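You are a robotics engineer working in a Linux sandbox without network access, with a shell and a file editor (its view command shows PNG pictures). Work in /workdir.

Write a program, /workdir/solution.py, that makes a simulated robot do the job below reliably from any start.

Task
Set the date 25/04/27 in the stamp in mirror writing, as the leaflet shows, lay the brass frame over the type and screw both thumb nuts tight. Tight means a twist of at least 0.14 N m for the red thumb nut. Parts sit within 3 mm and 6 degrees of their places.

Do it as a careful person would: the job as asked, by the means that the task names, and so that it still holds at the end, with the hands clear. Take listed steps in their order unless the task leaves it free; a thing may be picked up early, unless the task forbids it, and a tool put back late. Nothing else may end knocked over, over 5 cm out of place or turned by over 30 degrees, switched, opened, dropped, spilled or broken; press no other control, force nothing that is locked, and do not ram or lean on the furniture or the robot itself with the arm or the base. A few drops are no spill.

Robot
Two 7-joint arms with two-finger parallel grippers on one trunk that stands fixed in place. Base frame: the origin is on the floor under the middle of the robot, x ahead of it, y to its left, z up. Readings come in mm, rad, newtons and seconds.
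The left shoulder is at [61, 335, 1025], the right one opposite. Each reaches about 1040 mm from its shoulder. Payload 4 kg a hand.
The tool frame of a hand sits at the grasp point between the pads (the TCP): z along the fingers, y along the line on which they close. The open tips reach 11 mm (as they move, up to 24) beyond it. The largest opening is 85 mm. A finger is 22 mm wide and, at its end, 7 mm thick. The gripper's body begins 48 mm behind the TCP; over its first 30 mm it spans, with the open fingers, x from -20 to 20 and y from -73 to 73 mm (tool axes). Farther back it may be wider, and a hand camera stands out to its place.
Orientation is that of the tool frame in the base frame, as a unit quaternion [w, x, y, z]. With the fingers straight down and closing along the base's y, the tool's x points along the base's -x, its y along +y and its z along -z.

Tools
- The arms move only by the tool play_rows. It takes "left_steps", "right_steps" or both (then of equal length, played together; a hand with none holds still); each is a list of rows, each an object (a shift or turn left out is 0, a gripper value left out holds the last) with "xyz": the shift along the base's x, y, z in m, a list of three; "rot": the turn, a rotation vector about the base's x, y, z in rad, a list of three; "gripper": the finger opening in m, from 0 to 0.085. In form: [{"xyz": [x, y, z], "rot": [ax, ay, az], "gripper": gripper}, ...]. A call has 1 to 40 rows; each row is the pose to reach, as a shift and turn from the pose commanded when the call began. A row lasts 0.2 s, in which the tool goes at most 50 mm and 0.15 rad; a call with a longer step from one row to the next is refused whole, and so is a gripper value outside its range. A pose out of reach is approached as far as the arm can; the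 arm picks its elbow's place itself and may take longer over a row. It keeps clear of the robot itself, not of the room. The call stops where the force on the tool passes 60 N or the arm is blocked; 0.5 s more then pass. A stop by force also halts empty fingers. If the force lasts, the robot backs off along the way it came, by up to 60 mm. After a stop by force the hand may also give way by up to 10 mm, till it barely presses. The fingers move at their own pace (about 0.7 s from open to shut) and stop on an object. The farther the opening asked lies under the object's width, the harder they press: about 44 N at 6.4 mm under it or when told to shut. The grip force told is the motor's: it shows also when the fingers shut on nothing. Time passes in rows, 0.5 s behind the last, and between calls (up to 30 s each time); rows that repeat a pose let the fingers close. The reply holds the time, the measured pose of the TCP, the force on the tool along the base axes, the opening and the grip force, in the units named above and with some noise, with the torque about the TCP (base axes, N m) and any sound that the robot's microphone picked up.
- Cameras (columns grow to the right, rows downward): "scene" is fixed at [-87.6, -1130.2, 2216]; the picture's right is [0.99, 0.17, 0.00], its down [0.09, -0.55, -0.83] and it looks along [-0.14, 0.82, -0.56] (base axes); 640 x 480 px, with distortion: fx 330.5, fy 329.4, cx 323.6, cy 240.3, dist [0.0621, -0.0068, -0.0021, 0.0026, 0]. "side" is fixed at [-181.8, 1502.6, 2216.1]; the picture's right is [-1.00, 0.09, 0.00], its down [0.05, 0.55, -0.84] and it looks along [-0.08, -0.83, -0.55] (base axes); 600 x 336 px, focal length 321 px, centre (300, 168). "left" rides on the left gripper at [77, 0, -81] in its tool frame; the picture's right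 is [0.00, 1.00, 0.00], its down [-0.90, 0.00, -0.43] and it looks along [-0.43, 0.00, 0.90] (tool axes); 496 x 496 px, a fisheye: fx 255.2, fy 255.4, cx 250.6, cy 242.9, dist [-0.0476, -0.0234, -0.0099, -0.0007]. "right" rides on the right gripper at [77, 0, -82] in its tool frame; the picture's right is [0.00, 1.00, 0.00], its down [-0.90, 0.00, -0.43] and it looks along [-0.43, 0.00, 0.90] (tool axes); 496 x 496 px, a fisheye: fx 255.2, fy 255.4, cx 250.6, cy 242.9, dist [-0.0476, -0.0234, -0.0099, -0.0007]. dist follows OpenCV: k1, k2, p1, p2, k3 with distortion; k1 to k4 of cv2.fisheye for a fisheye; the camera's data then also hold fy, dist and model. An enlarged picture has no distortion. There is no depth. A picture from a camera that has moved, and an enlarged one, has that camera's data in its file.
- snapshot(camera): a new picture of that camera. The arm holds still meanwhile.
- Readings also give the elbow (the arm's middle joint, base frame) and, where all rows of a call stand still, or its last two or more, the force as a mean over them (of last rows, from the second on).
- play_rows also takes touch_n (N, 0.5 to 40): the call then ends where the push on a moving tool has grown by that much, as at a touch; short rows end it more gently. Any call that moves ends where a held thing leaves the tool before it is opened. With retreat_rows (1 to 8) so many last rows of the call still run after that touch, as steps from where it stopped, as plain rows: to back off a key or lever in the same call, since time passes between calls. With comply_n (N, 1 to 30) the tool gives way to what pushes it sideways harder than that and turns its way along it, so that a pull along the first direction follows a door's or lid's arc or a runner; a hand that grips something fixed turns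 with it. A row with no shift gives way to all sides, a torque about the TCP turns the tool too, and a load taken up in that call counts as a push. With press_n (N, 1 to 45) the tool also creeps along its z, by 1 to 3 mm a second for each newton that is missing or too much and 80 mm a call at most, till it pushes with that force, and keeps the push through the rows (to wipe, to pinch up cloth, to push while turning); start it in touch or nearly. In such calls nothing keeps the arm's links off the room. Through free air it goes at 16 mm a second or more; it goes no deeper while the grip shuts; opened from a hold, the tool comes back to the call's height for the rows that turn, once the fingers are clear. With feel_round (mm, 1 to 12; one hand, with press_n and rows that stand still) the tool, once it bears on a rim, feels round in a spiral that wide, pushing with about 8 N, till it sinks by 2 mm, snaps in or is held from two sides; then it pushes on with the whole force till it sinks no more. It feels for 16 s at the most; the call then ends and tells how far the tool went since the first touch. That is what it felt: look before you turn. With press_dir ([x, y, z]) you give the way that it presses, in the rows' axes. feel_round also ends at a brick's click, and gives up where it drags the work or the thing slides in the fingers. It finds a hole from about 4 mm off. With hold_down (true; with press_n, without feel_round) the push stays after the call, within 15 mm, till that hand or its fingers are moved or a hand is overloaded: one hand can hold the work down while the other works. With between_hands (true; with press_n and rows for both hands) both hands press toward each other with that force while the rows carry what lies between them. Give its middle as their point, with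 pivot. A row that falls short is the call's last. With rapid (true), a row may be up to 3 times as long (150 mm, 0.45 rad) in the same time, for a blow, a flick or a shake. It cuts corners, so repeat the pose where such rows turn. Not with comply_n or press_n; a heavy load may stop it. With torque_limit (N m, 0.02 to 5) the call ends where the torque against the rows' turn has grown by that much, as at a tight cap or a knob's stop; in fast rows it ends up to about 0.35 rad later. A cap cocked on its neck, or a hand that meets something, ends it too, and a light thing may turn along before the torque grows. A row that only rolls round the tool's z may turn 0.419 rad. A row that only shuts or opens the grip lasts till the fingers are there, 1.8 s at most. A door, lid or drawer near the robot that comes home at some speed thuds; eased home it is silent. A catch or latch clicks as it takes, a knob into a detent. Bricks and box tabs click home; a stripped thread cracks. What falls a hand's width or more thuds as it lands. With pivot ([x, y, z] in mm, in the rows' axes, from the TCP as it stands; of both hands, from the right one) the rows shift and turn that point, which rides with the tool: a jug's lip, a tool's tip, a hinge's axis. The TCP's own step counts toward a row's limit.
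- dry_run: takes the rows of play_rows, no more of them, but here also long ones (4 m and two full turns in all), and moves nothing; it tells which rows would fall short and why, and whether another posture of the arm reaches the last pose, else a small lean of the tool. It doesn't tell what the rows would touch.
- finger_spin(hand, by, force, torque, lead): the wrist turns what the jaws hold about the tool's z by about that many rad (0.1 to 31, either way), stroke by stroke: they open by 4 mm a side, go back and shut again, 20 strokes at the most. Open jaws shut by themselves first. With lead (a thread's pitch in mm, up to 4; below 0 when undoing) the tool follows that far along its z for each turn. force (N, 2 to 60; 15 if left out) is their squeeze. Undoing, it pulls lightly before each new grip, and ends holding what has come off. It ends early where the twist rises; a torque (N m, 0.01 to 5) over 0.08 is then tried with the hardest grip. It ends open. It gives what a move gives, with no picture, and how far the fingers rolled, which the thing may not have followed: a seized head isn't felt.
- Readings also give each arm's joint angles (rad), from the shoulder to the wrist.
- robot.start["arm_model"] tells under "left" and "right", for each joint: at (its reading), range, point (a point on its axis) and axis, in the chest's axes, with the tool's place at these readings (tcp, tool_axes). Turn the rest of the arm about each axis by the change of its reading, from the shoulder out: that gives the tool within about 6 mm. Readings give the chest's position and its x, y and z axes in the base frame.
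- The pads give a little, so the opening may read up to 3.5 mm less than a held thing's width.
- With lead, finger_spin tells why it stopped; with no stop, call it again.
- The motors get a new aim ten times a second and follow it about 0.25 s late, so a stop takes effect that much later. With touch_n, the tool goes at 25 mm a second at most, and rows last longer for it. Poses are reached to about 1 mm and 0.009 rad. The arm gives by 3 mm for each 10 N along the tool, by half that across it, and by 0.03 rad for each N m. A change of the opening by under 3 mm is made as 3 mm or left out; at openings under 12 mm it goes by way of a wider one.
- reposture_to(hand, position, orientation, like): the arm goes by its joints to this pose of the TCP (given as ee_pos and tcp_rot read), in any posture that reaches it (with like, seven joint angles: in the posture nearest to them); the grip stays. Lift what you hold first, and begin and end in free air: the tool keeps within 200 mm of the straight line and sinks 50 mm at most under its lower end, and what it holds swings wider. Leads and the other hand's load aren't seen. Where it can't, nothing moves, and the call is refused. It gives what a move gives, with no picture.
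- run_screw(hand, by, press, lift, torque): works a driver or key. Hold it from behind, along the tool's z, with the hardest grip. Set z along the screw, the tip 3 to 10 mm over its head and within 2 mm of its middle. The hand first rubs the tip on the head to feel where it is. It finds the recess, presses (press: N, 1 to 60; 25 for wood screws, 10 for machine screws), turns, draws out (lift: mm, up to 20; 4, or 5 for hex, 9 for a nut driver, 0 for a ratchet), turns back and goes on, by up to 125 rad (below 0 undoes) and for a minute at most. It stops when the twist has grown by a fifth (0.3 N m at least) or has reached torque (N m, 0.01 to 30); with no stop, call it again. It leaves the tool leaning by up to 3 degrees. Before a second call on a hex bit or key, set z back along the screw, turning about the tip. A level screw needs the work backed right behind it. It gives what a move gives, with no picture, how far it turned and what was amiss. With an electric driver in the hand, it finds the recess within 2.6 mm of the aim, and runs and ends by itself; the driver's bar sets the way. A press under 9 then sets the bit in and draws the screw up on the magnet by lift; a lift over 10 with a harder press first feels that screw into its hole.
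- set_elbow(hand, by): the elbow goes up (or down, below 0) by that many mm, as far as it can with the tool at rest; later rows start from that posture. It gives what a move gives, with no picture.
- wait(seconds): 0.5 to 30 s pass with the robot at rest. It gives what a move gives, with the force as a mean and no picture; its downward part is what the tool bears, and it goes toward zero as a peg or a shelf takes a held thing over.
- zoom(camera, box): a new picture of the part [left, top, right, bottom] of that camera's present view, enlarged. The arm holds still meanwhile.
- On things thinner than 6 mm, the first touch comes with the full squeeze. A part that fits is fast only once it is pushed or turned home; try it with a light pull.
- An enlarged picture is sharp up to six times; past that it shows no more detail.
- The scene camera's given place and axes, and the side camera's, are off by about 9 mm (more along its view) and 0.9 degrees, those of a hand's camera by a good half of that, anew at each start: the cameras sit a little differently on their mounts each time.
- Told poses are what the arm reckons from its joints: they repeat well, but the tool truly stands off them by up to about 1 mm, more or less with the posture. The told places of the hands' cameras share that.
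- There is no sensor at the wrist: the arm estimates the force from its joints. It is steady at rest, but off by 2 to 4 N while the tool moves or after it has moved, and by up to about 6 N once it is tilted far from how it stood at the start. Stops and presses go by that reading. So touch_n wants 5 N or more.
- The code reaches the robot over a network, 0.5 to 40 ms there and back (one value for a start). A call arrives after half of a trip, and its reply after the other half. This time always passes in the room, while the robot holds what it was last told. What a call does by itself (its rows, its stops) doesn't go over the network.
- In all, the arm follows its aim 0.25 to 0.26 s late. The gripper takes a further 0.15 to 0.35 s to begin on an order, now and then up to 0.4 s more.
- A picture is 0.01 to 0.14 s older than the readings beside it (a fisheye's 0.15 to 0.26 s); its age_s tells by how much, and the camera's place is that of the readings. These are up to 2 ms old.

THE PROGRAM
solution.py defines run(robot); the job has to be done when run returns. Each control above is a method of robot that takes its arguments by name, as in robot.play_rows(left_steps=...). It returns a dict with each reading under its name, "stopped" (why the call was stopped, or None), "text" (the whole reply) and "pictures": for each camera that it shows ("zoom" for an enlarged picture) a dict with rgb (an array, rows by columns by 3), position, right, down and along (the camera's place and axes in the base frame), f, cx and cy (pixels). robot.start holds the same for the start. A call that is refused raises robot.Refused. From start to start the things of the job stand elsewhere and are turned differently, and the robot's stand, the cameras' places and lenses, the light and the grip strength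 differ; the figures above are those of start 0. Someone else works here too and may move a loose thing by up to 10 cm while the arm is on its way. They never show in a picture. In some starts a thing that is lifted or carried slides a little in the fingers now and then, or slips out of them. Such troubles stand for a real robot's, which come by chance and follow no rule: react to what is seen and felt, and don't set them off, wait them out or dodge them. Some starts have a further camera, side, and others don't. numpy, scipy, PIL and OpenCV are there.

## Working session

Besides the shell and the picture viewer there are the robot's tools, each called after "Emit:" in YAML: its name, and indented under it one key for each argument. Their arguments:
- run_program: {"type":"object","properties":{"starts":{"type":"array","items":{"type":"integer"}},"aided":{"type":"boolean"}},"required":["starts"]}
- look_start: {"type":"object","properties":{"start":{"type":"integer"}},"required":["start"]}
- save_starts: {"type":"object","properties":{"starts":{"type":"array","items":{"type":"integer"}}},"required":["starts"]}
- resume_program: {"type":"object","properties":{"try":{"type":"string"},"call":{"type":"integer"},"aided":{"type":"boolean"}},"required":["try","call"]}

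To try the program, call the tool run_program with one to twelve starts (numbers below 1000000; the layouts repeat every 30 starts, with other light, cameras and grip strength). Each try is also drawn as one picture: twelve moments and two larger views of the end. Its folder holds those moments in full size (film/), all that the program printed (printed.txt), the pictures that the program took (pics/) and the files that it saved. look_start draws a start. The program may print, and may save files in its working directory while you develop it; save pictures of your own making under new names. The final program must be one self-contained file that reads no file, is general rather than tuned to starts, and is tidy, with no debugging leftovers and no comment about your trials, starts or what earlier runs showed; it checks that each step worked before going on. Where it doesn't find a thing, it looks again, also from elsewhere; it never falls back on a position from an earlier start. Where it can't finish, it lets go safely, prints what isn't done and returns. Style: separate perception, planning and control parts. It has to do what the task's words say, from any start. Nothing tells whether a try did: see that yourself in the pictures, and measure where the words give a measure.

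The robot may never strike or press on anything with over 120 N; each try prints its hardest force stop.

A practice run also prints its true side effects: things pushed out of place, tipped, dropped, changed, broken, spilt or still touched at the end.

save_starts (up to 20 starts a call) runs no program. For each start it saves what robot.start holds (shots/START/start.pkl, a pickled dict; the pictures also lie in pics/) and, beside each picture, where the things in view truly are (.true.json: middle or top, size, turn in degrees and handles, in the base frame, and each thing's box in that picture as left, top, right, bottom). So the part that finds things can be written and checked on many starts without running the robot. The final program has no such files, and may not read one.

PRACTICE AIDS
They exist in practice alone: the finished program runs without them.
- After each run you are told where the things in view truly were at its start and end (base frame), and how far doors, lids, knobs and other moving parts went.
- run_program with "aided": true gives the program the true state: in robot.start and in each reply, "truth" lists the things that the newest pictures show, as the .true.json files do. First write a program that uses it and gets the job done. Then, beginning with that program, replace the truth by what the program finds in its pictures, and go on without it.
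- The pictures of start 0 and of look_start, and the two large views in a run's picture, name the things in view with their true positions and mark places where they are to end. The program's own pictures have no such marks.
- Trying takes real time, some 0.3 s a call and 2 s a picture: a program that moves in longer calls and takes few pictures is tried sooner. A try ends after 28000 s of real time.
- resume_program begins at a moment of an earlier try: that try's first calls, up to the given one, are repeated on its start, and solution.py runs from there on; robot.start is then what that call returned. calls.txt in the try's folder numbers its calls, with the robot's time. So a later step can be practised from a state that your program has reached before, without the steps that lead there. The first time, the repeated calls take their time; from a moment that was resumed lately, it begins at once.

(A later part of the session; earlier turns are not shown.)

Emit:
run_program:
  starts: [30,31,33,36,39,42,44,45,47,50,53,57]
  aided: true

```text
start 30: the program ran to its end; ended at 24 s after 27 calls; force stops 0; side effects: none; picture: runs/010_start30/film.png
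truly, at the start (base frame, mm): date stamp holder middle [760.0, 163.0, 745.0], turned 92.0 degrees; zero type middle [686.0, 389.0, 744.0], turned -93.0 degrees; two type middle [682.0, 313.0, 744.0], turned -93.0 degrees; two type middle [680.0, 275.0, 744.0], turned -93.0 degrees; four type middle [676.0, 199.0, 744.0], turned -93.0 degrees; five type middle [630.0, 392.0, 744.0], turned -93.0 degrees; seven type middle [628.0, 354.0, 744.0], turned -93.0 degrees; slash type middle [624.0, 278.0, 744.0], turned -93.0 degrees; slash type middle [622.0, 240.0, 744.0], turned -93.0 degrees; brass clamp frame middle [613.0, 49.0, 732.0], turned -99.0 degrees; red thumb nut middle [767.0, 330.0, 726.0], turned -19.0 degrees; red thumb nut middle [819.0, 0.0, 726.0], turned 159.0 degrees; drinking water tap middle [270.0, 465.0, 807.0], turned to 0.0 degrees (shut 0.0, open 25.0); eight type middle [626.0, 316.0, 744.0], turned -93.0 degrees; frame rest middle [613.0, 49.0, 725.0], turned -99.0 degrees; one type middle [684.0, 351.0, 744.0], turned -93.0 degrees
truly, at the end (base frame, mm): date stamp holder middle [760.0, 163.0, 745.0], turned 92.0 degrees; zero type middle [686.0, 389.0, 744.0], turned -93.0 degrees; two type middle [682.0, 313.0, 744.0], turned -93.0 degrees; two type middle [680.0, 275.0, 744.0], turned -93.0 degrees; four type middle [676.0, 199.0, 744.0], turned -93.0 degrees; five type middle [630.0, 392.0, 744.0], turned -93.0 degrees; seven type middle [628.0, 354.0, 744.0], turned -93.0 degrees; slash type middle [624.0, 278.0, 744.0], turned -93.0 degrees; slash type middle [622.0, 240.0, 744.0], turned -93.0 degrees; brass clamp frame middle [613.0, 49.0, 732.0], turned -99.0 degrees; red thumb nut middle [819.0, 0.0, 726.0], turned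 159.0 degrees; three type middle [678.0, 237.0, 744.0], turned -93.0 degrees; eight type middle [626.0, 316.0, 744.0], turned -93.0 degrees; type rack middle [653.0, 295.0, 726.0], turned -93.0 degrees; one type middle [684.0, 351.0, 744.0], turned -93.0 degrees; frame rest middle [613.0, 49.0, 725.0], turned -99.0 degrees
truly, parts that move: drinking water tap turns from 0 (shut) to 25 (open) degrees: 0 at the start, 0 to 0 on the way, 0 at the end
6, -1.5] T=[0.01, 0.28, 0.0] w=85.2 g=0.0 j=[-0.65, -0.02, -0.08, 1.78, -0.0, 1.38, 2.72] 
  #2 t=9.4 play_rows {'left_steps': 14} p=[657.3, 300.3, 929.6] F=[-2.9, 3.5, -0.1] T=[-0.53, -0.36, -0.05] w=85.2 g=0.0 j=[0.14, 0.78, 0.21, 1.08, -0.15, 1.3, -1.52] 
  #3 snapshot {'camera': 'left'}
  #4 t=11.4 play_rows {'left_steps': 7} p=[655.1, 111.0, 929.4] F=[-0.9, 0.6, -0.6] T=[-0.03, 0.03, -0.17] w=85.2 g=0.1 j=[0.44, 0.88, 0.22, 0.87, -0.16, 1.4, -1.83] 
  #5 snapshot {'camera': 'left'}
  #6 zoom {'camera': 'left', 'box': [94, 267, 184, 395]}
  #7 zoom {'camera': 'left', 'box': [317, 266, 407, 395]}
  #8 t=13.3 play_rows {'left_steps': 7} p=[622.2, -57.8, 930.0] F=[-2.2, 1.1, -0.5] T=[-0.21, -0.33, -0.01] w=85.2 g=0.1 j=[0.65, 1.06, 0.22, 0.48, -0.19, 1.61, -2.11] 
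  #9 snapshot {'camera': 'left'}
  #10 t=15.1 play_rows {'left_steps': 6} p=[613.3, 49.0, 825.4] F=[-2.9, -0.3, 0.5] T=[-0.03, -0.32, -0.03] w=85.2 g=0.1 j=[0.55, 0.94, 0.18, 1.09, -0.16, 1.12, -1.79] 
  #11 zoom {'camera': 'left', 'box': [205, 80, 295, 343]}
  #12 t=17.9 play_rows {'left_steps': 11} p=[766.5, 330.4, 822.4] F=[-3.0, -0.9, -0.1] T=[0.13, -0.42, -0.07] w=85.2 g=0.0 j=[0.04, 1.21, 0.19, 0.49, -0.18, 1.45, -1.5] 
  #13 zoom {'camera': 'left', 'box': [208, 197, 293, 271]}
  #14 t=20.4 play_rows {'left_steps': 10} p=[708.8, 47.8, 822.3] F=[-1.3, 1.6, 1.0] T=[-0.23, -0.1, -0.08] w=85.2 g=0.1 j=[0.45, 1.22, 0.21, 0.48, -0.19, 1.46, -1.92] 
  #15 zoom {'camera': 'left', 'box': [337, 253, 406, 313]}
  #16 t=22.2 play_rows {'left_steps': 6} p=[746.5, 166.6, 833.8] F=[-1.2, 0.0, 1.0] T=[-0.02, -0.18, -0.12] w=85.2 g=0.1 j=[0.27, 1.2, 0.21, 0.47, -0.19, 1.48, -1.78] 
  #17 zoom {'camera': 'left', 'box': [223, 81, 318, 353]}
  #18 t=23.9 play_rows {'left_steps': 6} p=[650.4, 245.8, 889.6] F=[-2.0, -0.7, 1.1] T=[0.12, -0.28, -0.01] w=85.2 g=0.1 j=[0.23, 0.81, 0.19, 1.15, -0.15, 1.19, -1.56] 
  #19 zoom {'camera': 'left', 'box': [181, 37, 318, 287]}
  #20 zoom {'camera': 'left', 'box': [180, 37, 320, 175]}
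  #21 zoom {'camera': 'left', 'box': [179, 153, 321, 287]}
  #22 dry_run every row is in reach
  #23 dry_run every row is in reach
  #24 dry_run every row is in reach
  #25 dry_run every row is in reach
  #26 dry_run every row is in reach
  #27 dry_run left hand would fall short: row 1 (row 1: joint 4 at its end (1 is at the shoulder); short by 10.0 mm and 0.0 rad; no clear posture reaches the last pose from here; it does with the tool turned by [-0.017, -0.262, 0.0] rad about the base axes)

start 31: the program ran to its end; ended at 24 s after 27 calls; force stops 0; side effects: none; picture: runs/010_start31/film.png
truly, at the start (base frame, mm): date stamp holder middle [790.0, 337.0, 745.0], turned -110.0 degrees; zero type middle [668.0, 449.0, 744.0], turned -89.0 degrees; two type middle [669.0, 373.0, 744.0], turned -89.0 degrees; two type middle [669.0, 335.0, 744.0], turned -89.0 degrees; four type middle [671.0, 259.0, 744.0], turned -89.0 degrees; five type middle [612.0, 448.0, 744.0], turned -89.0 degrees; seven type middle [612.0, 410.0, 744.0], turned -89.0 degrees; slash type middle [613.0, 334.0, 744.0], turned -89.0 degrees; slash type middle [614.0, 296.0, 744.0], turned -89.0 degrees; brass clamp frame middle [643.0, 62.0, 732.0], turned -103.0 degrees; red thumb nut middle [796.0, 83.0, 726.0], turned 154.0 degrees; red thumb nut middle [574.0, 60.0, 726.0], turned -157.0 degrees; drinking water tap middle [270.0, 515.0, 807.0], turned to 0.0 degrees (shut 0.0, open 25.0); eight type middle [613.0, 372.0, 744.0], turned -89.0 degrees; one type middle [668.0, 411.0, 744.0], turned -89.0 degrees; type rack middle [641.0, 353.0, 726.0], turned -89.0 degrees
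truly, at the end (base frame, mm): date stamp holder middle [790.0, 337.0, 745.0], turned -110.0 degrees; two type middle [669.0, 373.0, 744.0], turned -89.0 degrees; two type middle [669.0, 335.0, 744.0], turned -89.0 degrees; four type middle [671.0, 259.0, 744.0], turned -89.0 degrees; five type middle [612.0, 448.0, 744.0], turned -89.0 degrees; slash type middle [613.0, 334.0, 744.0], turned -89.0 degrees; slash type middle [614.0, 296.0, 744.0], turned -89.0 degrees; brass clamp frame middle [643.0, 62.0, 732.0], turned -103.0 degrees; red thumb nut middle [796.0, 83.0, 726.0], turned 154.0 degrees; red thumb nut middle [574.0, 60.0, 726.0], turned -157.0 degrees; three type middle [670.0, 297.0, 744.0], turned -89.0 degrees; eight type middle [613.0, 372.0, 744.0], turned -89.0 degrees; type rack middle [641.0, 353.0, 726.0], turned -89.0 degrees; frame rest middle [643.0, 62.0, 725.0], turned -103.0 degrees; date stamp leaflet middle [979.0, 282.0, 853.0], turned -90.0 degrees
truly, parts that move: drinking water tap turns from 0 (shut) to 25 (open) degrees: 0 at the start, 0 to 0 on the way, 0 at the end
] F=[1.0, 2.0, -0.3] T=[-0.14, 0.21, 0.22] w=85.1 g=0.0 j=[0.2, -0.04, 0.53, 1.8, 0.02, 1.37, 2.26] 
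  #2 t=9.8 play_rows {'left_steps': 14} p=[656.2, 350.6, 929.7] F=[-1.6, 0.1, -1.5] T=[0.01, -0.23, -0.09] w=85.1 g=0.0 j=[0.12, 0.78, 0.35, 1.08, -0.26, 1.31, -1.33] 
  #3 snapshot {'camera': 'left'}
  #4 t=11.8 play_rows {'left_steps': 7} p=[648.6, 160.1, 929.9] F=[-0.1, 1.5, -0.6] T=[-0.27, 0.02, -0.13] w=85.1 g=0.1 j=[0.43, 0.83, 0.35, 1.0, -0.26, 1.35, -1.66] 
  #5 snapshot {'camera': 'left'}
  #6 zoom {'camera': 'left', 'box': [93, 266, 183, 395]}
  #7 zoom {'camera': 'left', 'box': [316, 266, 406, 395]}
  #8 t=13.9 play_rows {'left_steps': 7} p=[640.8, -29.6, 929.7] F=[-2.1, -0.2, 0.4] T=[-0.04, -0.29, 0.02] w=85.1 g=0.0 j=[0.62, 1.07, 0.34, 0.47, -0.3, 1.62, -2.0] 
  #9 snapshot {'camera': 'left'}
  #10 t=15.8 play_rows {'left_steps': 6} p=[642.7, 62.1, 825.1] F=[0.2, 0.3, -0.2] T=[0.03, -0.03, -0.02] w=85.1 g=0.1 j=[0.55, 0.99, 0.29, 0.99, -0.26, 1.19, -1.64] 
  #11 zoom {'camera': 'left', 'box': [205, 79, 296, 343]}
  #12 t=17.4 play_rows {'left_steps': 5} p=[729.2, 105.1, 822.2] F=[-2.3, 1.7, -2.7] T=[-0.17, -0.18, -0.07] w=85.1 g=0.1 j=[0.39, 1.21, 0.32, 0.5, -0.3, 1.45, -1.77] 
  #13 zoom {'camera': 'left', 'box': [294, 223, 372, 290]}
  #14 t=19.4 play_rows {'left_steps': 7} p=[574.1, 60.5, 822.3] F=[-0.7, 0.5, -0.7] T=[-0.14, -0.04, -0.19] w=85.1 g=0.0 j=[0.65, 0.86, 0.32, 1.31, -0.29, 1.02, -1.81] 
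  #15 zoom {'camera': 'left', 'box': [206, 198, 292, 271]}
  #16 t=22.2 play_rows {'left_steps': 11} p=[765.8, 336.8, 833.2] F=[-2.2, -0.3, 0.8] T=[0.11, -0.36, 0.04] w=85.1 g=0.1 j=[0.04, 1.2, 0.25, 0.48, -0.23, 1.47, -1.14] 
  #17 zoom {'camera': 'left', 'box': [237, 63, 330, 345]}
  #18 t=24.1 play_rows {'left_steps': 6} p=[641.9, 303.3, 889.6] F=[-0.3, 0.7, 0.1] T=[0.03, -0.13, -0.11] w=85.1 g=0.1 j=[0.21, 0.78, 0.33, 1.22, -0.25, 1.18, -1.46] 
  #19 zoom {'camera': 'left', 'box': [182, 36, 319, 286]}
  #20 zoom {'camera': 'left', 'box': [181, 36, 320, 175]}
  #21 zoom {'camera': 'left', 'box': [179, 152, 321, 286]}
  #22 dry_run every row is in reach
  #23 dry_run every row is in reach
  #24 dry_run every row is in reach
  #25 dry_run every row is in reach
  #26 dry_run every row is in reach
  #27 dry_run left hand would fall short: row 1 (row 1: joint 4 at its end (1 is at the shoulder); short by 10.0 mm and 0.0 rad; no clear posture reaches the last pose from here; it does with the tool turned by [0.0, -0.262, 0.0] rad about the base axes)

start 33: the program ran to its end; ended at 19 s after 27 calls; force stops 0; side effects: none; picture: runs/010_start33/film.png
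truly, at the start (base frame, mm): date stamp holder middle [506.0, 515.0, 745.0], turned 132.0 degrees; zero type middle [229.0, 637.0, 744.0], turned -35.0 degrees; two type middle [291.0, 594.0, 744.0], turned -35.0 degrees; two type middle [322.0, 572.0, 744.0], turned -35.0 degrees; four type middle [385.0, 528.0, 744.0], turned -35.0 degrees; five type middle [197.0, 592.0, 744.0], turned -35.0 degrees; seven type middle [228.0, 570.0, 744.0], turned -35.0 degrees; slash type middle [290.0, 526.0, 744.0], turned -35.0 degrees; slash type middle [321.0, 504.0, 744.0], turned -35.0 degrees; brass clamp frame middle [528.0, 381.0, 732.0], turned -52.0 degrees; red thumb nut middle [596.0, 403.0, 726.0], turned 86.0 degrees; red thumb nut middle [420.0, 625.0, 726.0], turned -178.0 degrees; date stamp leaflet middle [565.0, 749.0, 853.0], turned -45.0 degrees; three type middle [353.0, 550.0, 744.0], turned -35.0 degrees; one type middle [260.0, 616.0, 744.0], turned -35.0 degrees; type rack middle [291.0, 560.0, 726.0], turned -35.0 degrees
truly, at the end (base frame, mm): date stamp holder middle [506.0, 515.0, 745.0], turned 132.0 degrees; zero type middle [229.0, 637.0, 744.0], turned -35.0 degrees; two type middle [291.0, 594.0, 744.0], turned -35.0 degrees; two type middle [322.0, 572.0, 744.0], turned -35.0 degrees; four type middle [385.0, 528.0, 744.0], turned -35.0 degrees; five type middle [197.0, 592.0, 744.0], turned -35.0 degrees; seven type middle [228.0, 570.0, 744.0], turned -35.0 degrees; slash type middle [290.0, 526.0, 744.0], turned -35.0 degrees; slash type middle [321.0, 504.0, 744.0], turned -35.0 degrees; brass clamp frame middle [528.0, 381.0, 732.0], turned -52.0 degrees; red thumb nut middle [596.0, 403.0, 726.0], turned 86.0 degrees;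 red thumb nut middle [420.0, 625.0, 726.0], turned -178.0 degrees; three type middle [353.0, 550.0, 744.0], turned -35.0 degrees; eight type middle [259.0, 548.0, 744.0], turned -35.0 degrees; type rack middle [291.0, 560.0, 726.0], turned -35.0 degrees; one type middle [260.0, 616.0, 744.0], turned -35.0 degrees
 F=[1.4, -2.2, 0.8] T=[0.45, 0.31, -0.11] w=85.2 g=0.2 j=[0.81, -0.02, -0.04, 1.79, -0.0, 1.37, 2.29] 
  #2 t=5.1 play_rows {'left_steps': 8} p=[292.4, 576.0, 929.7] F=[-1.8, 1.2, 0.6] T=[-0.09, -0.2, 0.1] w=85.2 g=0.1 j=[-0.51, 0.22, 0.37, 2.03, -0.1, 0.9, -1.41] 
  #3 snapshot {'camera': 'left'}
  #4 t=7.1 play_rows {'left_steps': 7} p=[424.8, 439.4, 930.4] F=[-2.6, -0.3, -1.4] T=[0.07, -0.42, -0.03] w=85.2 g=0.0 j=[-0.1, 0.31, 0.24, 1.9, -0.09, 0.94, -1.96] 
  #5 snapshot {'camera': 'left'}
  #6 zoom {'camera': 'left', 'box': [94, 266, 183, 395]}
  #7 zoom {'camera': 'left', 'box': [316, 267, 406, 395]}
  #8 t=9.2 play_rows {'left_steps': 7} p=[557.4, 303.1, 929.8] F=[-1.8, 0.0, -1.2] T=[0.06, -0.22, -0.09] w=85.2 g=0.1 j=[0.16, 0.55, 0.17, 1.51, -0.1, 1.09, -2.31] 
  #9 snapshot {'camera': 'left'}
  #10 t=11.0 play_rows {'left_steps': 6} p=[527.3, 381.0, 825.4] F=[0.3, -1.0, 0.1] T=[0.14, 0.05, -0.14] w=85.2 g=0.1 j=[-0.02, 0.64, 0.14, 1.74, -0.12, 0.77, -2.02] 
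  #11 zoom {'camera': 'left', 'box': [206, 80, 296, 343]}
  #12 t=12.4 play_rows {'left_steps': 4} p=[595.6, 403.5, 821.7] F=[-2.0, -0.1, 0.8] T=[-0.1, -0.3, -0.08] w=85.2 g=0.0 j=[-0.05, 0.78, 0.15, 1.47, -0.13, 0.91, -2.09] 
  #13 zoom {'camera': 'left', 'box': [207, 198, 293, 272]}
  #14 t=15.0 play_rows {'left_steps': 10} p=[419.9, 625.1, 822.3] F=[-0.7, -0.5, -0.4] T=[0.23, -0.18, 0.0] w=85.2 g=0.1 j=[-0.6, 0.64, 0.14, 1.75, -0.12, 0.75, -1.54] 
  #15 zoom {'camera': 'left', 'box': [208, 197, 293, 271]}
  #16 t=16.8 play_rows {'left_steps': 6} p=[505.6, 514.6, 833.5] F=[-0.4, -0.4, -1.3] T=[0.09, 0.03, 0.08] w=85.2 g=0.0 j=[-0.31, 0.65, 0.13, 1.69, -0.11, 0.81, -1.81] 
  #17 zoom {'camera': 'left', 'box': [203, 76, 299, 350]}
  #18 t=18.8 play_rows {'left_steps': 7} p=[332.2, 531.4, 889.3] F=[-0.3, -1.2, 2.0] T=[0.21, -0.08, 0.02] w=85.2 g=0.1 j=[-0.44, 0.3, 0.26, 2.1, -0.11, 0.76, -1.77] 
  #19 zoom {'camera': 'left', 'box': [182, 36, 319, 286]}
  #20 zoom {'camera': 'left', 'box': [180, 36, 320, 175]}
  #21 zoom {'camera': 'left', 'box': [179, 152, 321, 286]}
  #22 dry_run every row is in reach
  #23 dry_run every row is in reach
  #24 dry_run every row is in reach
  #25 dry_run every row is in reach
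  #26 dry_run every row is in reach
  #27 dry_run left hand would fall short: row 1 (row 1: joint 4 at its end (1 is at the shoulder); short by 9.0 mm and 0.0 rad; no clear posture reaches the last pose from here; it does with the tool turned by [0.209, -0.157, 0.0] rad about the base axes)

start 36: the program ran to its end; ended at 23 s after 28 calls; force stops 0; side effects: none; picture: runs/010_start36/film.png
truly, at the start (base frame, mm): date stamp holder middle [739.0, -390.0, 745.0], turned 41.0 degrees; zero type middle [714.0, -243.0, 744.0], turned -135.0 degrees; two type middle [660.0, -297.0, 744.0], turned -135.0 degrees; two type middle [634.0, -324.0, 744.0], turned -135.0 degrees; four type middle [580.0, -378.0, 744.0], turned -135.0 degrees; five type middle [674.0, -203.0, 744.0], turned -135.0 degrees; seven type middle [648.0, -230.0, 744.0], turned -135.0 degrees; slash type middle [594.0, -284.0, 744.0], turned -135.0 degrees; slash type middle [567.0, -311.0, 744.0], turned -135.0 degrees; brass clamp frame middle [510.0, -516.0, 732.0], turned -167.0 degrees; red thumb nut middle [392.0, -424.0, 726.0], turned 113.0 degrees; red thumb nut middle [467.0, -393.0, 726.0], turned 87.0 degrees; drinking water tap middle [484.0, 103.0, 807.0], turned to 0.0 degrees (shut 0.0, open 25.0); frame rest middle [510.0, -516.0, 725.0], turned -167.0 degrees; three type middle [607.0, -351.0, 744.0], turned -135.0 degrees; mango pouch middle [314.0, 384.0, 902.0], turned -43.0 degrees
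truly, at the end (base frame, mm): date stamp holder middle [739.0, -390.0, 745.0], turned 41.0 degrees; zero type middle [714.0, -243.0, 744.0], turned -135.0 degrees; two type middle [660.0, -297.0, 744.0], turned -135.0 degrees; two type middle [634.0, -324.0, 744.0], turned -135.0 degrees; four type middle [580.0, -378.0, 744.0], turned -135.0 degrees; five type middle [674.0, -203.0, 744.0], turned -135.0 degrees; seven type middle [648.0, -230.0, 744.0], turned -135.0 degrees; slash type middle [594.0, -284.0, 744.0], turned -135.0 degrees; slash type middle [567.0, -311.0, 744.0], turned -135.0 degrees; brass clamp frame middle [510.0, -516.0, 732.0], turned -167.0 degrees; red thumb nut middle [392.0, -424.0, 726.0], turned 113.0 degrees; red thumb nut middle [467.0, -393.0, 726.0], turned 87.0 degrees; three type middle [607.0, -351.0, 744.0], turned -135.0 degrees; eight type middle [621.0, -257.0, 744.0], turned -135.0 degrees; type rack middle [627.0, -290.0, 726.0], turned -135.0 degrees; one type middle [687.0, -270.0, 744.0], turned -135.0 degrees
truly, parts that move: drinking water tap turns from 0 (shut) to 25 (open) degrees: 0 at the start, 0 to 0 on the way, 0 at the end
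=[-0.36, 0.21, -0.1] w=85.3 g=0.1 j=[-0.05, 0.6, -0.02, 1.26, 0.01, 1.28, -0.26] 
  #3 t=10.1 play_rows {'right_steps': 10} p=[648.5, -290.4, 929.7] F=[1.9, 1.7, -0.1] T=[-0.37, 0.27, -0.12] w=85.3 g=0.1 j=[-0.06, 0.78, -0.26, 1.1, 0.19, 1.28, 0.6] 
  #4 snapshot {'camera': 'right'}
  #5 t=12.0 play_rows {'right_steps': 7} p=[513.5, -423.6, 930.0] F=[1.2, 2.0, 1.0] T=[-0.32, 0.26, -0.07] w=85.3 g=0.0 j=[-0.39, 0.49, -0.28, 1.62, 0.15, 1.04, 0.85] 
  #6 snapshot {'camera': 'right'}
  #7 zoom {'camera': 'right', 'box': [94, 267, 183, 396]}
  #8 zoom {'camera': 'right', 'box': [316, 267, 406, 396]}
  #9 t=13.9 play_rows {'right_steps': 7} p=[378.1, -557.0, 929.9] F=[2.0, 3.2, -0.4] T=[-0.39, 0.39, -0.19] w=85.3 g=0.1 j=[-0.81, 0.34, -0.24, 1.86, 0.1, 0.95, 1.3] 
  #10 snapshot {'camera': 'right'}
  #11 t=15.8 play_rows {'right_steps': 7} p=[510.1, -516.1, 824.7] F=[0.8, 2.2, -0.2] T=[-0.47, 0.23, -0.09] w=85.3 g=0.0 j=[-0.44, 0.68, -0.07, 1.67, 0.06, 0.8, 0.56] 
  #12 zoom {'camera': 'right', 'box': [204, 80, 294, 343]}
  #13 t=17.5 play_rows {'right_steps': 6} p=[391.6, -424.0, 822.1] F=[1.7, 1.0, 0.4] T=[-0.14, 0.22, -0.07] w=85.3 g=0.2 j=[-0.45, 0.47, -0.23, 2.14, 0.2, 0.55, 0.86] 
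  #14 zoom {'camera': 'right', 'box': [207, 197, 293, 271]}
  #15 t=19.1 play_rows {'right_steps': 5} p=[467.3, -392.9, 821.4] F=[1.3, 2.2, 0.6] T=[-0.38, 0.18, -0.14] w=85.3 g=0.1 j=[-0.31, 0.57, -0.22, 1.93, 0.19, 0.66, 0.76] 
  #16 zoom {'camera': 'right', 'box': [207, 198, 293, 272]}
  #17 t=21.4 play_rows {'right_steps': 9} p=[739.1, -390.1, 833.7] F=[2.2, 2.9, -1.0] T=[-0.52, 0.4, -0.09] w=85.3 g=0.0 j=[-0.14, 1.11, -0.17, 0.69, 0.16, 1.35, 0.74] 
  #18 zoom {'camera': 'right', 'box': [202, 76, 298, 349]}
  #19 t=23.4 play_rows {'right_steps': 7} p=[591.1, -326.0, 889.3] F=[0.9, 1.8, 0.3] T=[-0.27, 0.25, -0.11] w=85.3 g=0.1 j=[-0.14, 0.68, -0.24, 1.43, 0.18, 1.06, 0.64] 
  #20 zoom {'camera': 'right', 'box': [181, 36, 318, 287]}
  #21 zoom {'camera': 'right', 'box': [180, 36, 320, 175]}
  #22 zoom {'camera': 'right', 'box': [179, 152, 321, 287]}
  #23 dry_run every row is in reach
  #24 dry_run every row is in reach
  #25 dry_run every row is in reach
  #26 dry_run every row is in reach
  #27 dry_run every row is in reach
  #28 dry_run right hand would fall short: row 1 (row 1: joint 4 at its end (1 is at the shoulder); short by 9.0 mm and 0.0 rad; no clear posture reaches the last pose from here; it does with the tool turned by [0.0, -0.262, 0.0] rad about the base axes)

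start 39: the program ran to its end; ended at 23 s after 28 calls; force stops 0; side effects: none; picture: runs/010_start39/film.png
truly, at the start (base frame, mm): date stamp holder middle [643.0, -431.0, 745.0], turned 26.0 degrees; zero type middle [685.0, -249.0, 744.0], turned -138.0 degrees; two type middle [629.0, -300.0, 744.0], turned -138.0 degrees; two type middle [601.0, -326.0, 744.0], turned -138.0 degrees; four type middle [545.0, -377.0, 744.0], turned -138.0 degrees; five type middle [647.0, -208.0, 744.0], turned -138.0 degrees; seven type middle [619.0, -233.0, 744.0], turned -138.0 degrees; slash type middle [563.0, -285.0, 744.0], turned -138.0 degrees; slash type middle [535.0, -310.0, 744.0], turned -138.0 degrees; brass clamp frame middle [398.0, -438.0, 732.0], turned -120.0 degrees; red thumb nut middle [517.0, -520.0, 726.0], turned -84.0 degrees; red thumb nut middle [495.0, -478.0, 726.0], turned -34.0 degrees; drinking water tap middle [449.0, 138.0, 807.0], turned to 0.0 degrees (shut 0.0, open 25.0); frame rest middle [398.0, -438.0, 725.0], turned -120.0 degrees; mailer leaflet middle [475.0, -821.0, 853.0], turned 45.0 degrees; three type middle [573.0, -352.0, 744.0], turned -138.0 degrees
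truly, at the end (base frame, mm): date stamp holder middle [643.0, -431.0, 745.0], turned 26.0 degrees; zero type middle [685.0, -249.0, 744.0], turned -138.0 degrees; two type middle [629.0, -300.0, 744.0], turned -138.0 degrees; two type middle [601.0, -326.0, 744.0], turned -138.0 degrees; four type middle [545.0, -377.0, 744.0], turned -138.0 degrees; five type middle [647.0, -208.0, 744.0], turned -138.0 degrees; seven type middle [619.0, -233.0, 744.0], turned -138.0 degrees; slash type middle [563.0, -285.0, 744.0], turned -138.0 degrees; slash type middle [535.0, -310.0, 744.0], turned -138.0 degrees; brass clamp frame middle [398.0, -438.0, 732.0], turned -120.0 degrees; red thumb nut middle [517.0, -520.0, 726.0], turned -84.0 degrees; red thumb nut middle [495.0, -478.0, 726.0], turned -34.0 degrees; three type middle [573.0, -352.0, 744.0], turned -138.0 degrees; eight type middle [591.0, -259.0, 744.0], turned -138.0 degrees; type rack middle [596.0, -293.0, 726.0], turned -138.0 degrees; one type middle [657.0, -275.0, 744.0], turned -138.0 degrees
truly, parts that move: drinking water tap turns from 0 (shut) to 25 (open) degrees: 0 at the start, 0 to 0 on the way, 0 at the end
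[0.43, 0.01, 0.06] w=85.2 g=0.1 j=[-0.1, 0.47, -0.15, 1.53, 0.07, 1.15, -0.35] 
  #3 t=10.2 play_rows {'right_steps': 10} p=[600.7, -259.9, 930.5] F=[0.8, -1.2, -0.5] T=[0.15, 0.16, -0.05] w=85.2 g=0.1 j=[-0.09, 0.69, -0.41, 1.3, 0.28, 1.21, 0.45] 
  #4 snapshot {'camera': 'right'}
  #5 t=12.1 play_rows {'right_steps': 7} p=[465.1, -393.2, 930.2] F=[1.7, -0.4, 0.4] T=[0.04, 0.33, -0.12] w=85.2 g=0.1 j=[-0.48, 0.41, -0.44, 1.79, 0.2, 0.99, 0.74] 
  #6 snapshot {'camera': 'right'}
  #7 zoom {'camera': 'right', 'box': [94, 266, 184, 395]}
  #8 zoom {'camera': 'right', 'box': [317, 267, 406, 395]}
  #9 t=14.1 play_rows {'right_steps': 7} p=[330.3, -526.6, 930.3] F=[0.4, -0.4, -0.8] T=[0.14, 0.1, 0.08] w=85.2 g=0.1 j=[-0.94, 0.24, -0.37, 2.02, 0.11, 0.9, 1.29] 
  #10 snapshot {'camera': 'right'}
  #11 t=15.9 play_rows {'right_steps': 6} p=[398.5, -437.8, 824.8] F=[-0.9, -0.5, -1.1] T=[0.06, -0.37, 0.04] w=85.2 g=0.1 j=[-0.58, 0.5, -0.37, 2.11, 0.32, 0.59, 1.04] 
  #12 zoom {'camera': 'right', 'box': [205, 80, 295, 343]}
  #13 t=17.6 play_rows {'right_steps': 6} p=[516.9, -519.8, 822.3] F=[1.2, -0.5, 0.9] T=[0.04, 0.03, -0.15] w=85.2 g=0.2 j=[-0.57, 0.72, -0.28, 1.63, 0.25, 0.83, 0.97] 
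  #14 zoom {'camera': 'right', 'box': [208, 197, 294, 271]}
  #15 t=19.0 play_rows {'right_steps': 4} p=[494.5, -478.3, 822.6] F=[1.0, -1.7, -0.8] T=[0.26, 0.09, 0.06] w=85.2 g=0.0 j=[-0.52, 0.66, -0.28, 1.76, 0.25, 0.76, 0.89] 
  #16 zoom {'camera': 'right', 'box': [208, 196, 293, 270]}
  #17 t=20.7 play_rows {'right_steps': 6} p=[643.1, -431.1, 833.5] F=[0.5, -1.0, -1.0] T=[0.42, 0.12, -0.02] w=85.2 g=0.0 j=[-0.27, 0.87, -0.2, 1.23, 0.18, 1.05, 0.51] 
  #18 zoom {'camera': 'right', 'box': [202, 77, 298, 350]}
  #19 t=22.5 play_rows {'right_steps': 6} p=[558.1, -326.4, 888.4] F=[1.8, -0.8, -2.4] T=[0.24, 0.18, -0.11] w=85.2 g=0.0 j=[-0.18, 0.62, -0.3, 1.56, 0.2, 1.0, 0.56] 
  #20 zoom {'camera': 'right', 'box': [181, 35, 319, 286]}
  #21 zoom {'camera': 'right', 'box': [180, 35, 320, 174]}
  #22 zoom {'camera': 'right', 'box': [179, 151, 321, 286]}
  #23 dry_run every row is in reach
  #24 dry_run every row is in reach
  #25 dry_run every row is in reach
  #26 dry_run every row is in reach
  #27 dry_run every row is in reach
  #28 dry_run right hand would fall short: row 1 (row 1: joint 4 at its end (1 is at the shoulder); short by 8.0 mm and 0.0 rad; no clear posture reaches the last pose from here; it does with the tool turned by [-0.017, -0.262, 0.0] rad about the base axes)

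start 42: the program ran to its end; ended at 27 s after 28 calls; force stops 0; side effects: none; picture: runs/010_start42/film.png
truly, at the start (base frame, mm): date stamp holder middle [502.0, -606.0, 745.0], turned 27.0 degrees; zero type middle [739.0, -268.0, 744.0], turned -132.0 degrees; two type middle [687.0, -324.0, 744.0], turned -132.0 degrees; two type middle [662.0, -352.0, 744.0], turned -132.0 degrees; four type middle [611.0, -408.0, 744.0], turned -132.0 degrees; five type middle [697.0, -230.0, 744.0], turned -132.0 degrees; seven type middle [672.0, -258.0, 744.0], turned -132.0 degrees; slash type middle [620.0, -314.0, 744.0], turned -132.0 degrees; slash type middle [595.0, -343.0, 744.0], turned -132.0 degrees; brass clamp frame middle [416.0, -446.0, 732.0], turned -135.0 degrees; red thumb nut middle [422.0, -721.0, 726.0], turned 15.0 degrees; red thumb nut middle [692.0, -435.0, 726.0], turned 90.0 degrees; frame rest middle [416.0, -446.0, 725.0], turned -135.0 degrees; drinking water tap middle [484.0, 103.0, 807.0], turned to 0.0 degrees (shut 0.0, open 25.0); mailer leaflet middle [510.0, -857.0, 853.0], turned 45.0 degrees; three type middle [636.0, -380.0, 744.0], turned -132.0 degrees
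truly, at the end (base frame, mm): date stamp holder middle [502.0, -606.0, 745.0], turned 27.0 degrees; zero type middle [739.0, -268.0, 744.0], turned -132.0 degrees; two type middle [687.0, -324.0, 744.0], turned -132.0 degrees; two type middle [662.0, -352.0, 744.0], turned -132.0 degrees; four type middle [611.0, -408.0, 744.0], turned -132.0 degrees; five type middle [697.0, -230.0, 744.0], turned -132.0 degrees; seven type middle [672.0, -258.0, 744.0], turned -132.0 degrees; slash type middle [620.0, -314.0, 744.0], turned -132.0 degrees; slash type middle [595.0, -343.0, 744.0], turned -132.0 degrees; brass clamp frame middle [416.0, -446.0, 732.0], turned -135.0 degrees; red thumb nut middle [422.0, -721.0, 726.0], turned 15.0 degrees; red thumb nut middle [692.0, -435.0, 726.0], turned 90.0 degrees; three type middle [636.0, -380.0, 744.0], turned -132.0 degrees; eight type middle [646.0, -286.0, 744.0], turned -132.0 degrees; type rack middle [654.0, -319.0, 726.0], turned -132.0 degrees; one type middle [713.0, -296.0, 744.0], turned -132.0 degrees
truly, parts that move: drinking water tap turns from 0 (shut) to 25 (open) degrees: 0 at the start, 0 to 0 on the way, 0 at the end
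15] w=85.2 g=0.1 j=[-0.21, 0.55, -0.23, 1.44, 0.14, 1.17, -0.34] 
  #3 t=10.8 play_rows {'right_steps': 10} p=[636.7, -296.0, 929.9] F=[-0.1, 1.0, -0.9] T=[-0.17, 0.05, -0.01] w=85.2 g=0.1 j=[-0.16, 0.78, -0.46, 1.15, 0.33, 1.29, 0.51] 
  #4 snapshot {'camera': 'right'}
  #5 t=12.8 play_rows {'right_steps': 7} p=[501.2, -429.6, 929.7] F=[0.8, 2.8, -0.9] T=[-0.53, 0.12, -0.16] w=85.2 g=0.0 j=[-0.55, 0.51, -0.49, 1.65, 0.27, 1.05, 0.76] 
  #6 snapshot {'camera': 'right'}
  #7 zoom {'camera': 'right', 'box': [95, 267, 184, 396]}
  #8 zoom {'camera': 'right', 'box': [317, 267, 406, 396]}
  #9 t=14.7 play_rows {'right_steps': 7} p=[366.1, -562.6, 929.5] F=[2.2, 0.1, -2.0] T=[-0.04, 0.3, -0.02] w=85.2 g=0.2 j=[-1.03, 0.36, -0.5, 1.87, 0.21, 0.96, 1.22] 
  #10 snapshot {'camera': 'right'}
  #11 t=16.7 play_rows {'right_steps': 7} p=[415.7, -445.9, 825.0] F=[0.4, -0.7, -1.7] T=[0.07, 0.09, -0.11] w=85.2 g=0.0 j=[-0.62, 0.54, -0.41, 2.04, 0.35, 0.63, 0.75] 
  #12 zoom {'camera': 'right', 'box': [205, 79, 295, 343]}
  #13 t=19.0 play_rows {'right_steps': 9} p=[421.8, -721.0, 822.0] F=[-2.2, 1.6, 0.1] T=[-0.32, -0.14, -0.17] w=85.2 g=0.1 j=[-1.07, 0.81, -0.43, 1.48, 0.39, 0.93, 1.31] 
  #14 zoom {'camera': 'right', 'box': [208, 198, 293, 271]}
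  #15 t=22.0 play_rows {'right_steps': 12} p=[692.0, -434.5, 822.0] F=[0.6, 0.2, -3.6] T=[-0.19, 0.16, -0.13] w=85.2 g=0.1 j=[-0.31, 1.02, -0.36, 0.98, 0.33, 1.19, 0.77] 
  #16 zoom {'camera': 'right', 'box': [208, 199, 293, 272]}
  #17 t=24.3 play_rows {'right_steps': 9} p=[501.9, -606.0, 834.1] F=[-0.6, -0.4, -1.5] T=[-0.05, -0.11, -0.11] w=85.2 g=0.2 j=[-0.77, 0.75, -0.34, 1.53, 0.29, 0.91, 0.8] 
  #18 zoom {'camera': 'right', 'box': [203, 78, 298, 350]}
  #19 t=26.8 play_rows {'right_steps': 10} p=[620.9, -356.0, 889.1] F=[0.8, -0.9, -2.3] T=[0.1, 0.11, -0.18] w=85.2 g=0.1 j=[-0.26, 0.77, -0.42, 1.3, 0.32, 1.14, 0.66] 
  #20 zoom {'camera': 'right', 'box': [181, 37, 318, 287]}
  #21 zoom {'camera': 'right', 'box': [180, 37, 319, 176]}
  #22 zoom {'camera': 'right', 'box': [178, 153, 321, 287]}
  #23 dry_run every row is in reach
  #24 dry_run every row is in reach
  #25 dry_run every row is in reach
  #26 dry_run every row is in reach
  #27 dry_run every row is in reach
  #28 dry_run right hand would fall short: row 1 (row 1: joint 4 at its end (1 is at the shoulder); short by 10.0 mm and 0.0 rad; no clear posture reaches the last pose from here; it does with the tool turned by [0.017, -0.262, 0.0] rad about the base axes)

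start 44: the program ran to its end; ended at 23 s after 27 calls; force stops 0; side effects: none; picture: runs/010_start44/film.png
truly, at the start (base frame, mm): date stamp holder middle [864.0, 298.0, 745.0], turned -93.0 degrees; zero type middle [722.0, 489.0, 744.0], turned -92.0 degrees; two type middle [719.0, 413.0, 744.0], turned -92.0 degrees; two type middle [718.0, 375.0, 744.0], turned -92.0 degrees; four type middle [716.0, 299.0, 744.0], turned -92.0 degrees; five type middle [666.0, 490.0, 744.0], turned -92.0 degrees; seven type middle [665.0, 452.0, 744.0], turned -92.0 degrees; slash type middle [662.0, 376.0, 744.0], turned -92.0 degrees; slash type middle [661.0, 338.0, 744.0], turned -92.0 degrees; brass clamp frame middle [678.0, 59.0, 732.0], turned -98.0 degrees; red thumb nut middle [784.0, 336.0, 726.0], turned -168.0 degrees; red thumb nut middle [758.0, 227.0, 726.0], turned 114.0 degrees; drinking water tap middle [320.0, 565.0, 807.0], turned to 0.0 degrees (shut 0.0, open 25.0); eight type middle [663.0, 414.0, 744.0], turned -92.0 degrees; one type middle [720.0, 451.0, 744.0], turned -92.0 degrees; type rack middle [691.0, 395.0, 726.0], turned -92.0 degrees
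truly, at the end (base frame, mm): date stamp holder middle [864.0, 298.0, 745.0], turned -93.0 degrees; zero type middle [722.0, 489.0, 744.0], turned -92.0 degrees; two type middle [719.0, 413.0, 744.0], turned -92.0 degrees; two type middle [718.0, 375.0, 744.0], turned -92.0 degrees; four type middle [716.0, 299.0, 744.0], turned -92.0 degrees; five type middle [666.0, 490.0, 744.0], turned -92.0 degrees; seven type middle [665.0, 452.0, 744.0], turned -92.0 degrees; slash type middle [662.0, 376.0, 744.0], turned -92.0 degrees; slash type middle [661.0, 338.0, 744.0], turned -92.0 degrees; brass clamp frame middle [678.0, 59.0, 732.0], turned -98.0 degrees; red thumb nut middle [784.0, 336.0, 726.0], turned -168.0 degrees; red thumb nut middle [758.0, 227.0, 726.0], turned 114.0 degrees; three type middle [717.0, 337.0, 744.0], turned -92.0 degrees; eight type middle [663.0, 414.0, 744.0], turned -92.0 degrees; type rack middle [691.0, 395.0, 726.0], turned -92.0 degrees; one type middle [720.0, 451.0, 744.0], turned -92.0 degrees
truly, parts that move: drinking water tap turns from 0 (shut) to 25 (open) degrees: 0 at the start, 0 to 0 on the way, 0 at the end
-381.2, 1074.9] F=[-0.9, 1.4, 0.3] T=[-0.28, 0.1, 0.02] w=85.2 g=0.0 j=[0.29, -0.04, 0.46, 1.8, 0.01, 1.38, 2.3] 
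  #2 t=9.4 play_rows {'left_steps': 14} p=[705.8, 396.9, 929.8] F=[-0.6, 0.3, -1.6] T=[-0.17, -0.08, 0.09] w=85.2 g=0.0 j=[0.03, 0.94, 0.39, 0.77, -0.31, 1.48, -1.32] 
  #3 snapshot {'camera': 'left'}
  #4 t=11.4 play_rows {'left_steps': 7} p=[703.4, 206.8, 929.8] F=[0.5, 0.0, -1.3] T=[0.03, 0.04, 0.12] w=85.2 g=0.0 j=[0.31, 0.96, 0.39, 0.73, -0.32, 1.5, -1.61] 
  #5 snapshot {'camera': 'left'}
  #6 zoom {'camera': 'left', 'box': [93, 266, 183, 395]}
  #7 zoom {'camera': 'left', 'box': [317, 266, 406, 395]}
  #8 t=13.5 play_rows {'left_steps': 7} p=[672.6, 30.7, 930.2] F=[0.1, 0.4, 0.1] T=[0.0, 0.08, 0.04] w=85.2 g=0.1 j=[0.53, 1.06, 0.38, 0.49, -0.33, 1.62, -1.92] 
  #9 snapshot {'camera': 'left'}
  #10 t=15.1 play_rows {'left_steps': 5} p=[677.3, 59.6, 825.1] F=[0.1, -0.2, -1.7] T=[0.03, 0.06, 0.13] w=85.2 g=0.0 j=[0.52, 1.09, 0.34, 0.78, -0.31, 1.31, -1.71] 
  #11 zoom {'camera': 'left', 'box': [207, 79, 297, 343]}
  #12 t=17.7 play_rows {'left_steps': 10} p=[766.0, 335.7, 822.6] F=[0.4, 0.4, -0.5] T=[-0.07, 0.05, -0.02] w=85.2 g=0.0 j=[0.06, 1.22, 0.35, 0.5, -0.32, 1.46, -1.46] 
  #13 zoom {'camera': 'left', 'box': [233, 196, 317, 270]}
  #14 t=19.2 play_rows {'left_steps': 5} p=[757.7, 226.6, 821.7] F=[0.2, -0.5, -0.2] T=[0.08, 0.04, 0.02] w=85.2 g=0.1 j=[0.22, 1.21, 0.35, 0.51, -0.32, 1.45, -1.61] 
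  #15 zoom {'camera': 'left', 'box': [207, 197, 293, 271]}
  #16 t=20.6 play_rows {'left_steps': 4} p=[764.1, 302.3, 833.6] F=[-0.1, -0.5, -0.7] T=[0.1, 0.07, 0.01] w=85.2 g=0.1 j=[0.1, 1.2, 0.33, 0.49, -0.31, 1.48, -1.47] 
  #17 zoom {'camera': 'left', 'box': [321, 84, 421, 346]}
  #18 t=22.2 play_rows {'left_steps': 5} p=[688.5, 344.7, 889.1] F=[1.0, -0.7, -0.6] T=[0.1, 0.19, -0.05] w=85.2 g=0.1 j=[0.14, 0.9, 0.39, 0.99, -0.32, 1.3, -1.34] 
  #19 zoom {'camera': 'left', 'box': [182, 36, 320, 287]}
  #20 zoom {'camera': 'left', 'box': [181, 36, 321, 175]}
  #21 zoom {'camera': 'left', 'box': [180, 152, 322, 287]}
  #22 dry_run every row is in reach
  #23 dry_run every row is in reach
  #24 dry_run every row is in reach
  #25 dry_run every row is in reach
  #26 dry_run every row is in reach
  #27 dry_run left hand would fall short: row 1 (row 1: joint 4 at its end (1 is at the shoulder); short by 10.0 mm and 0.0 rad; no clear posture reaches the last pose from here; it does with the tool turned by [-0.017, -0.262, 0.0] rad about the base axes)

start 45: the program ran to its end; ended at 30 s after 28 calls; force stops 0; side effects: none; picture: runs/010_start45/film.png
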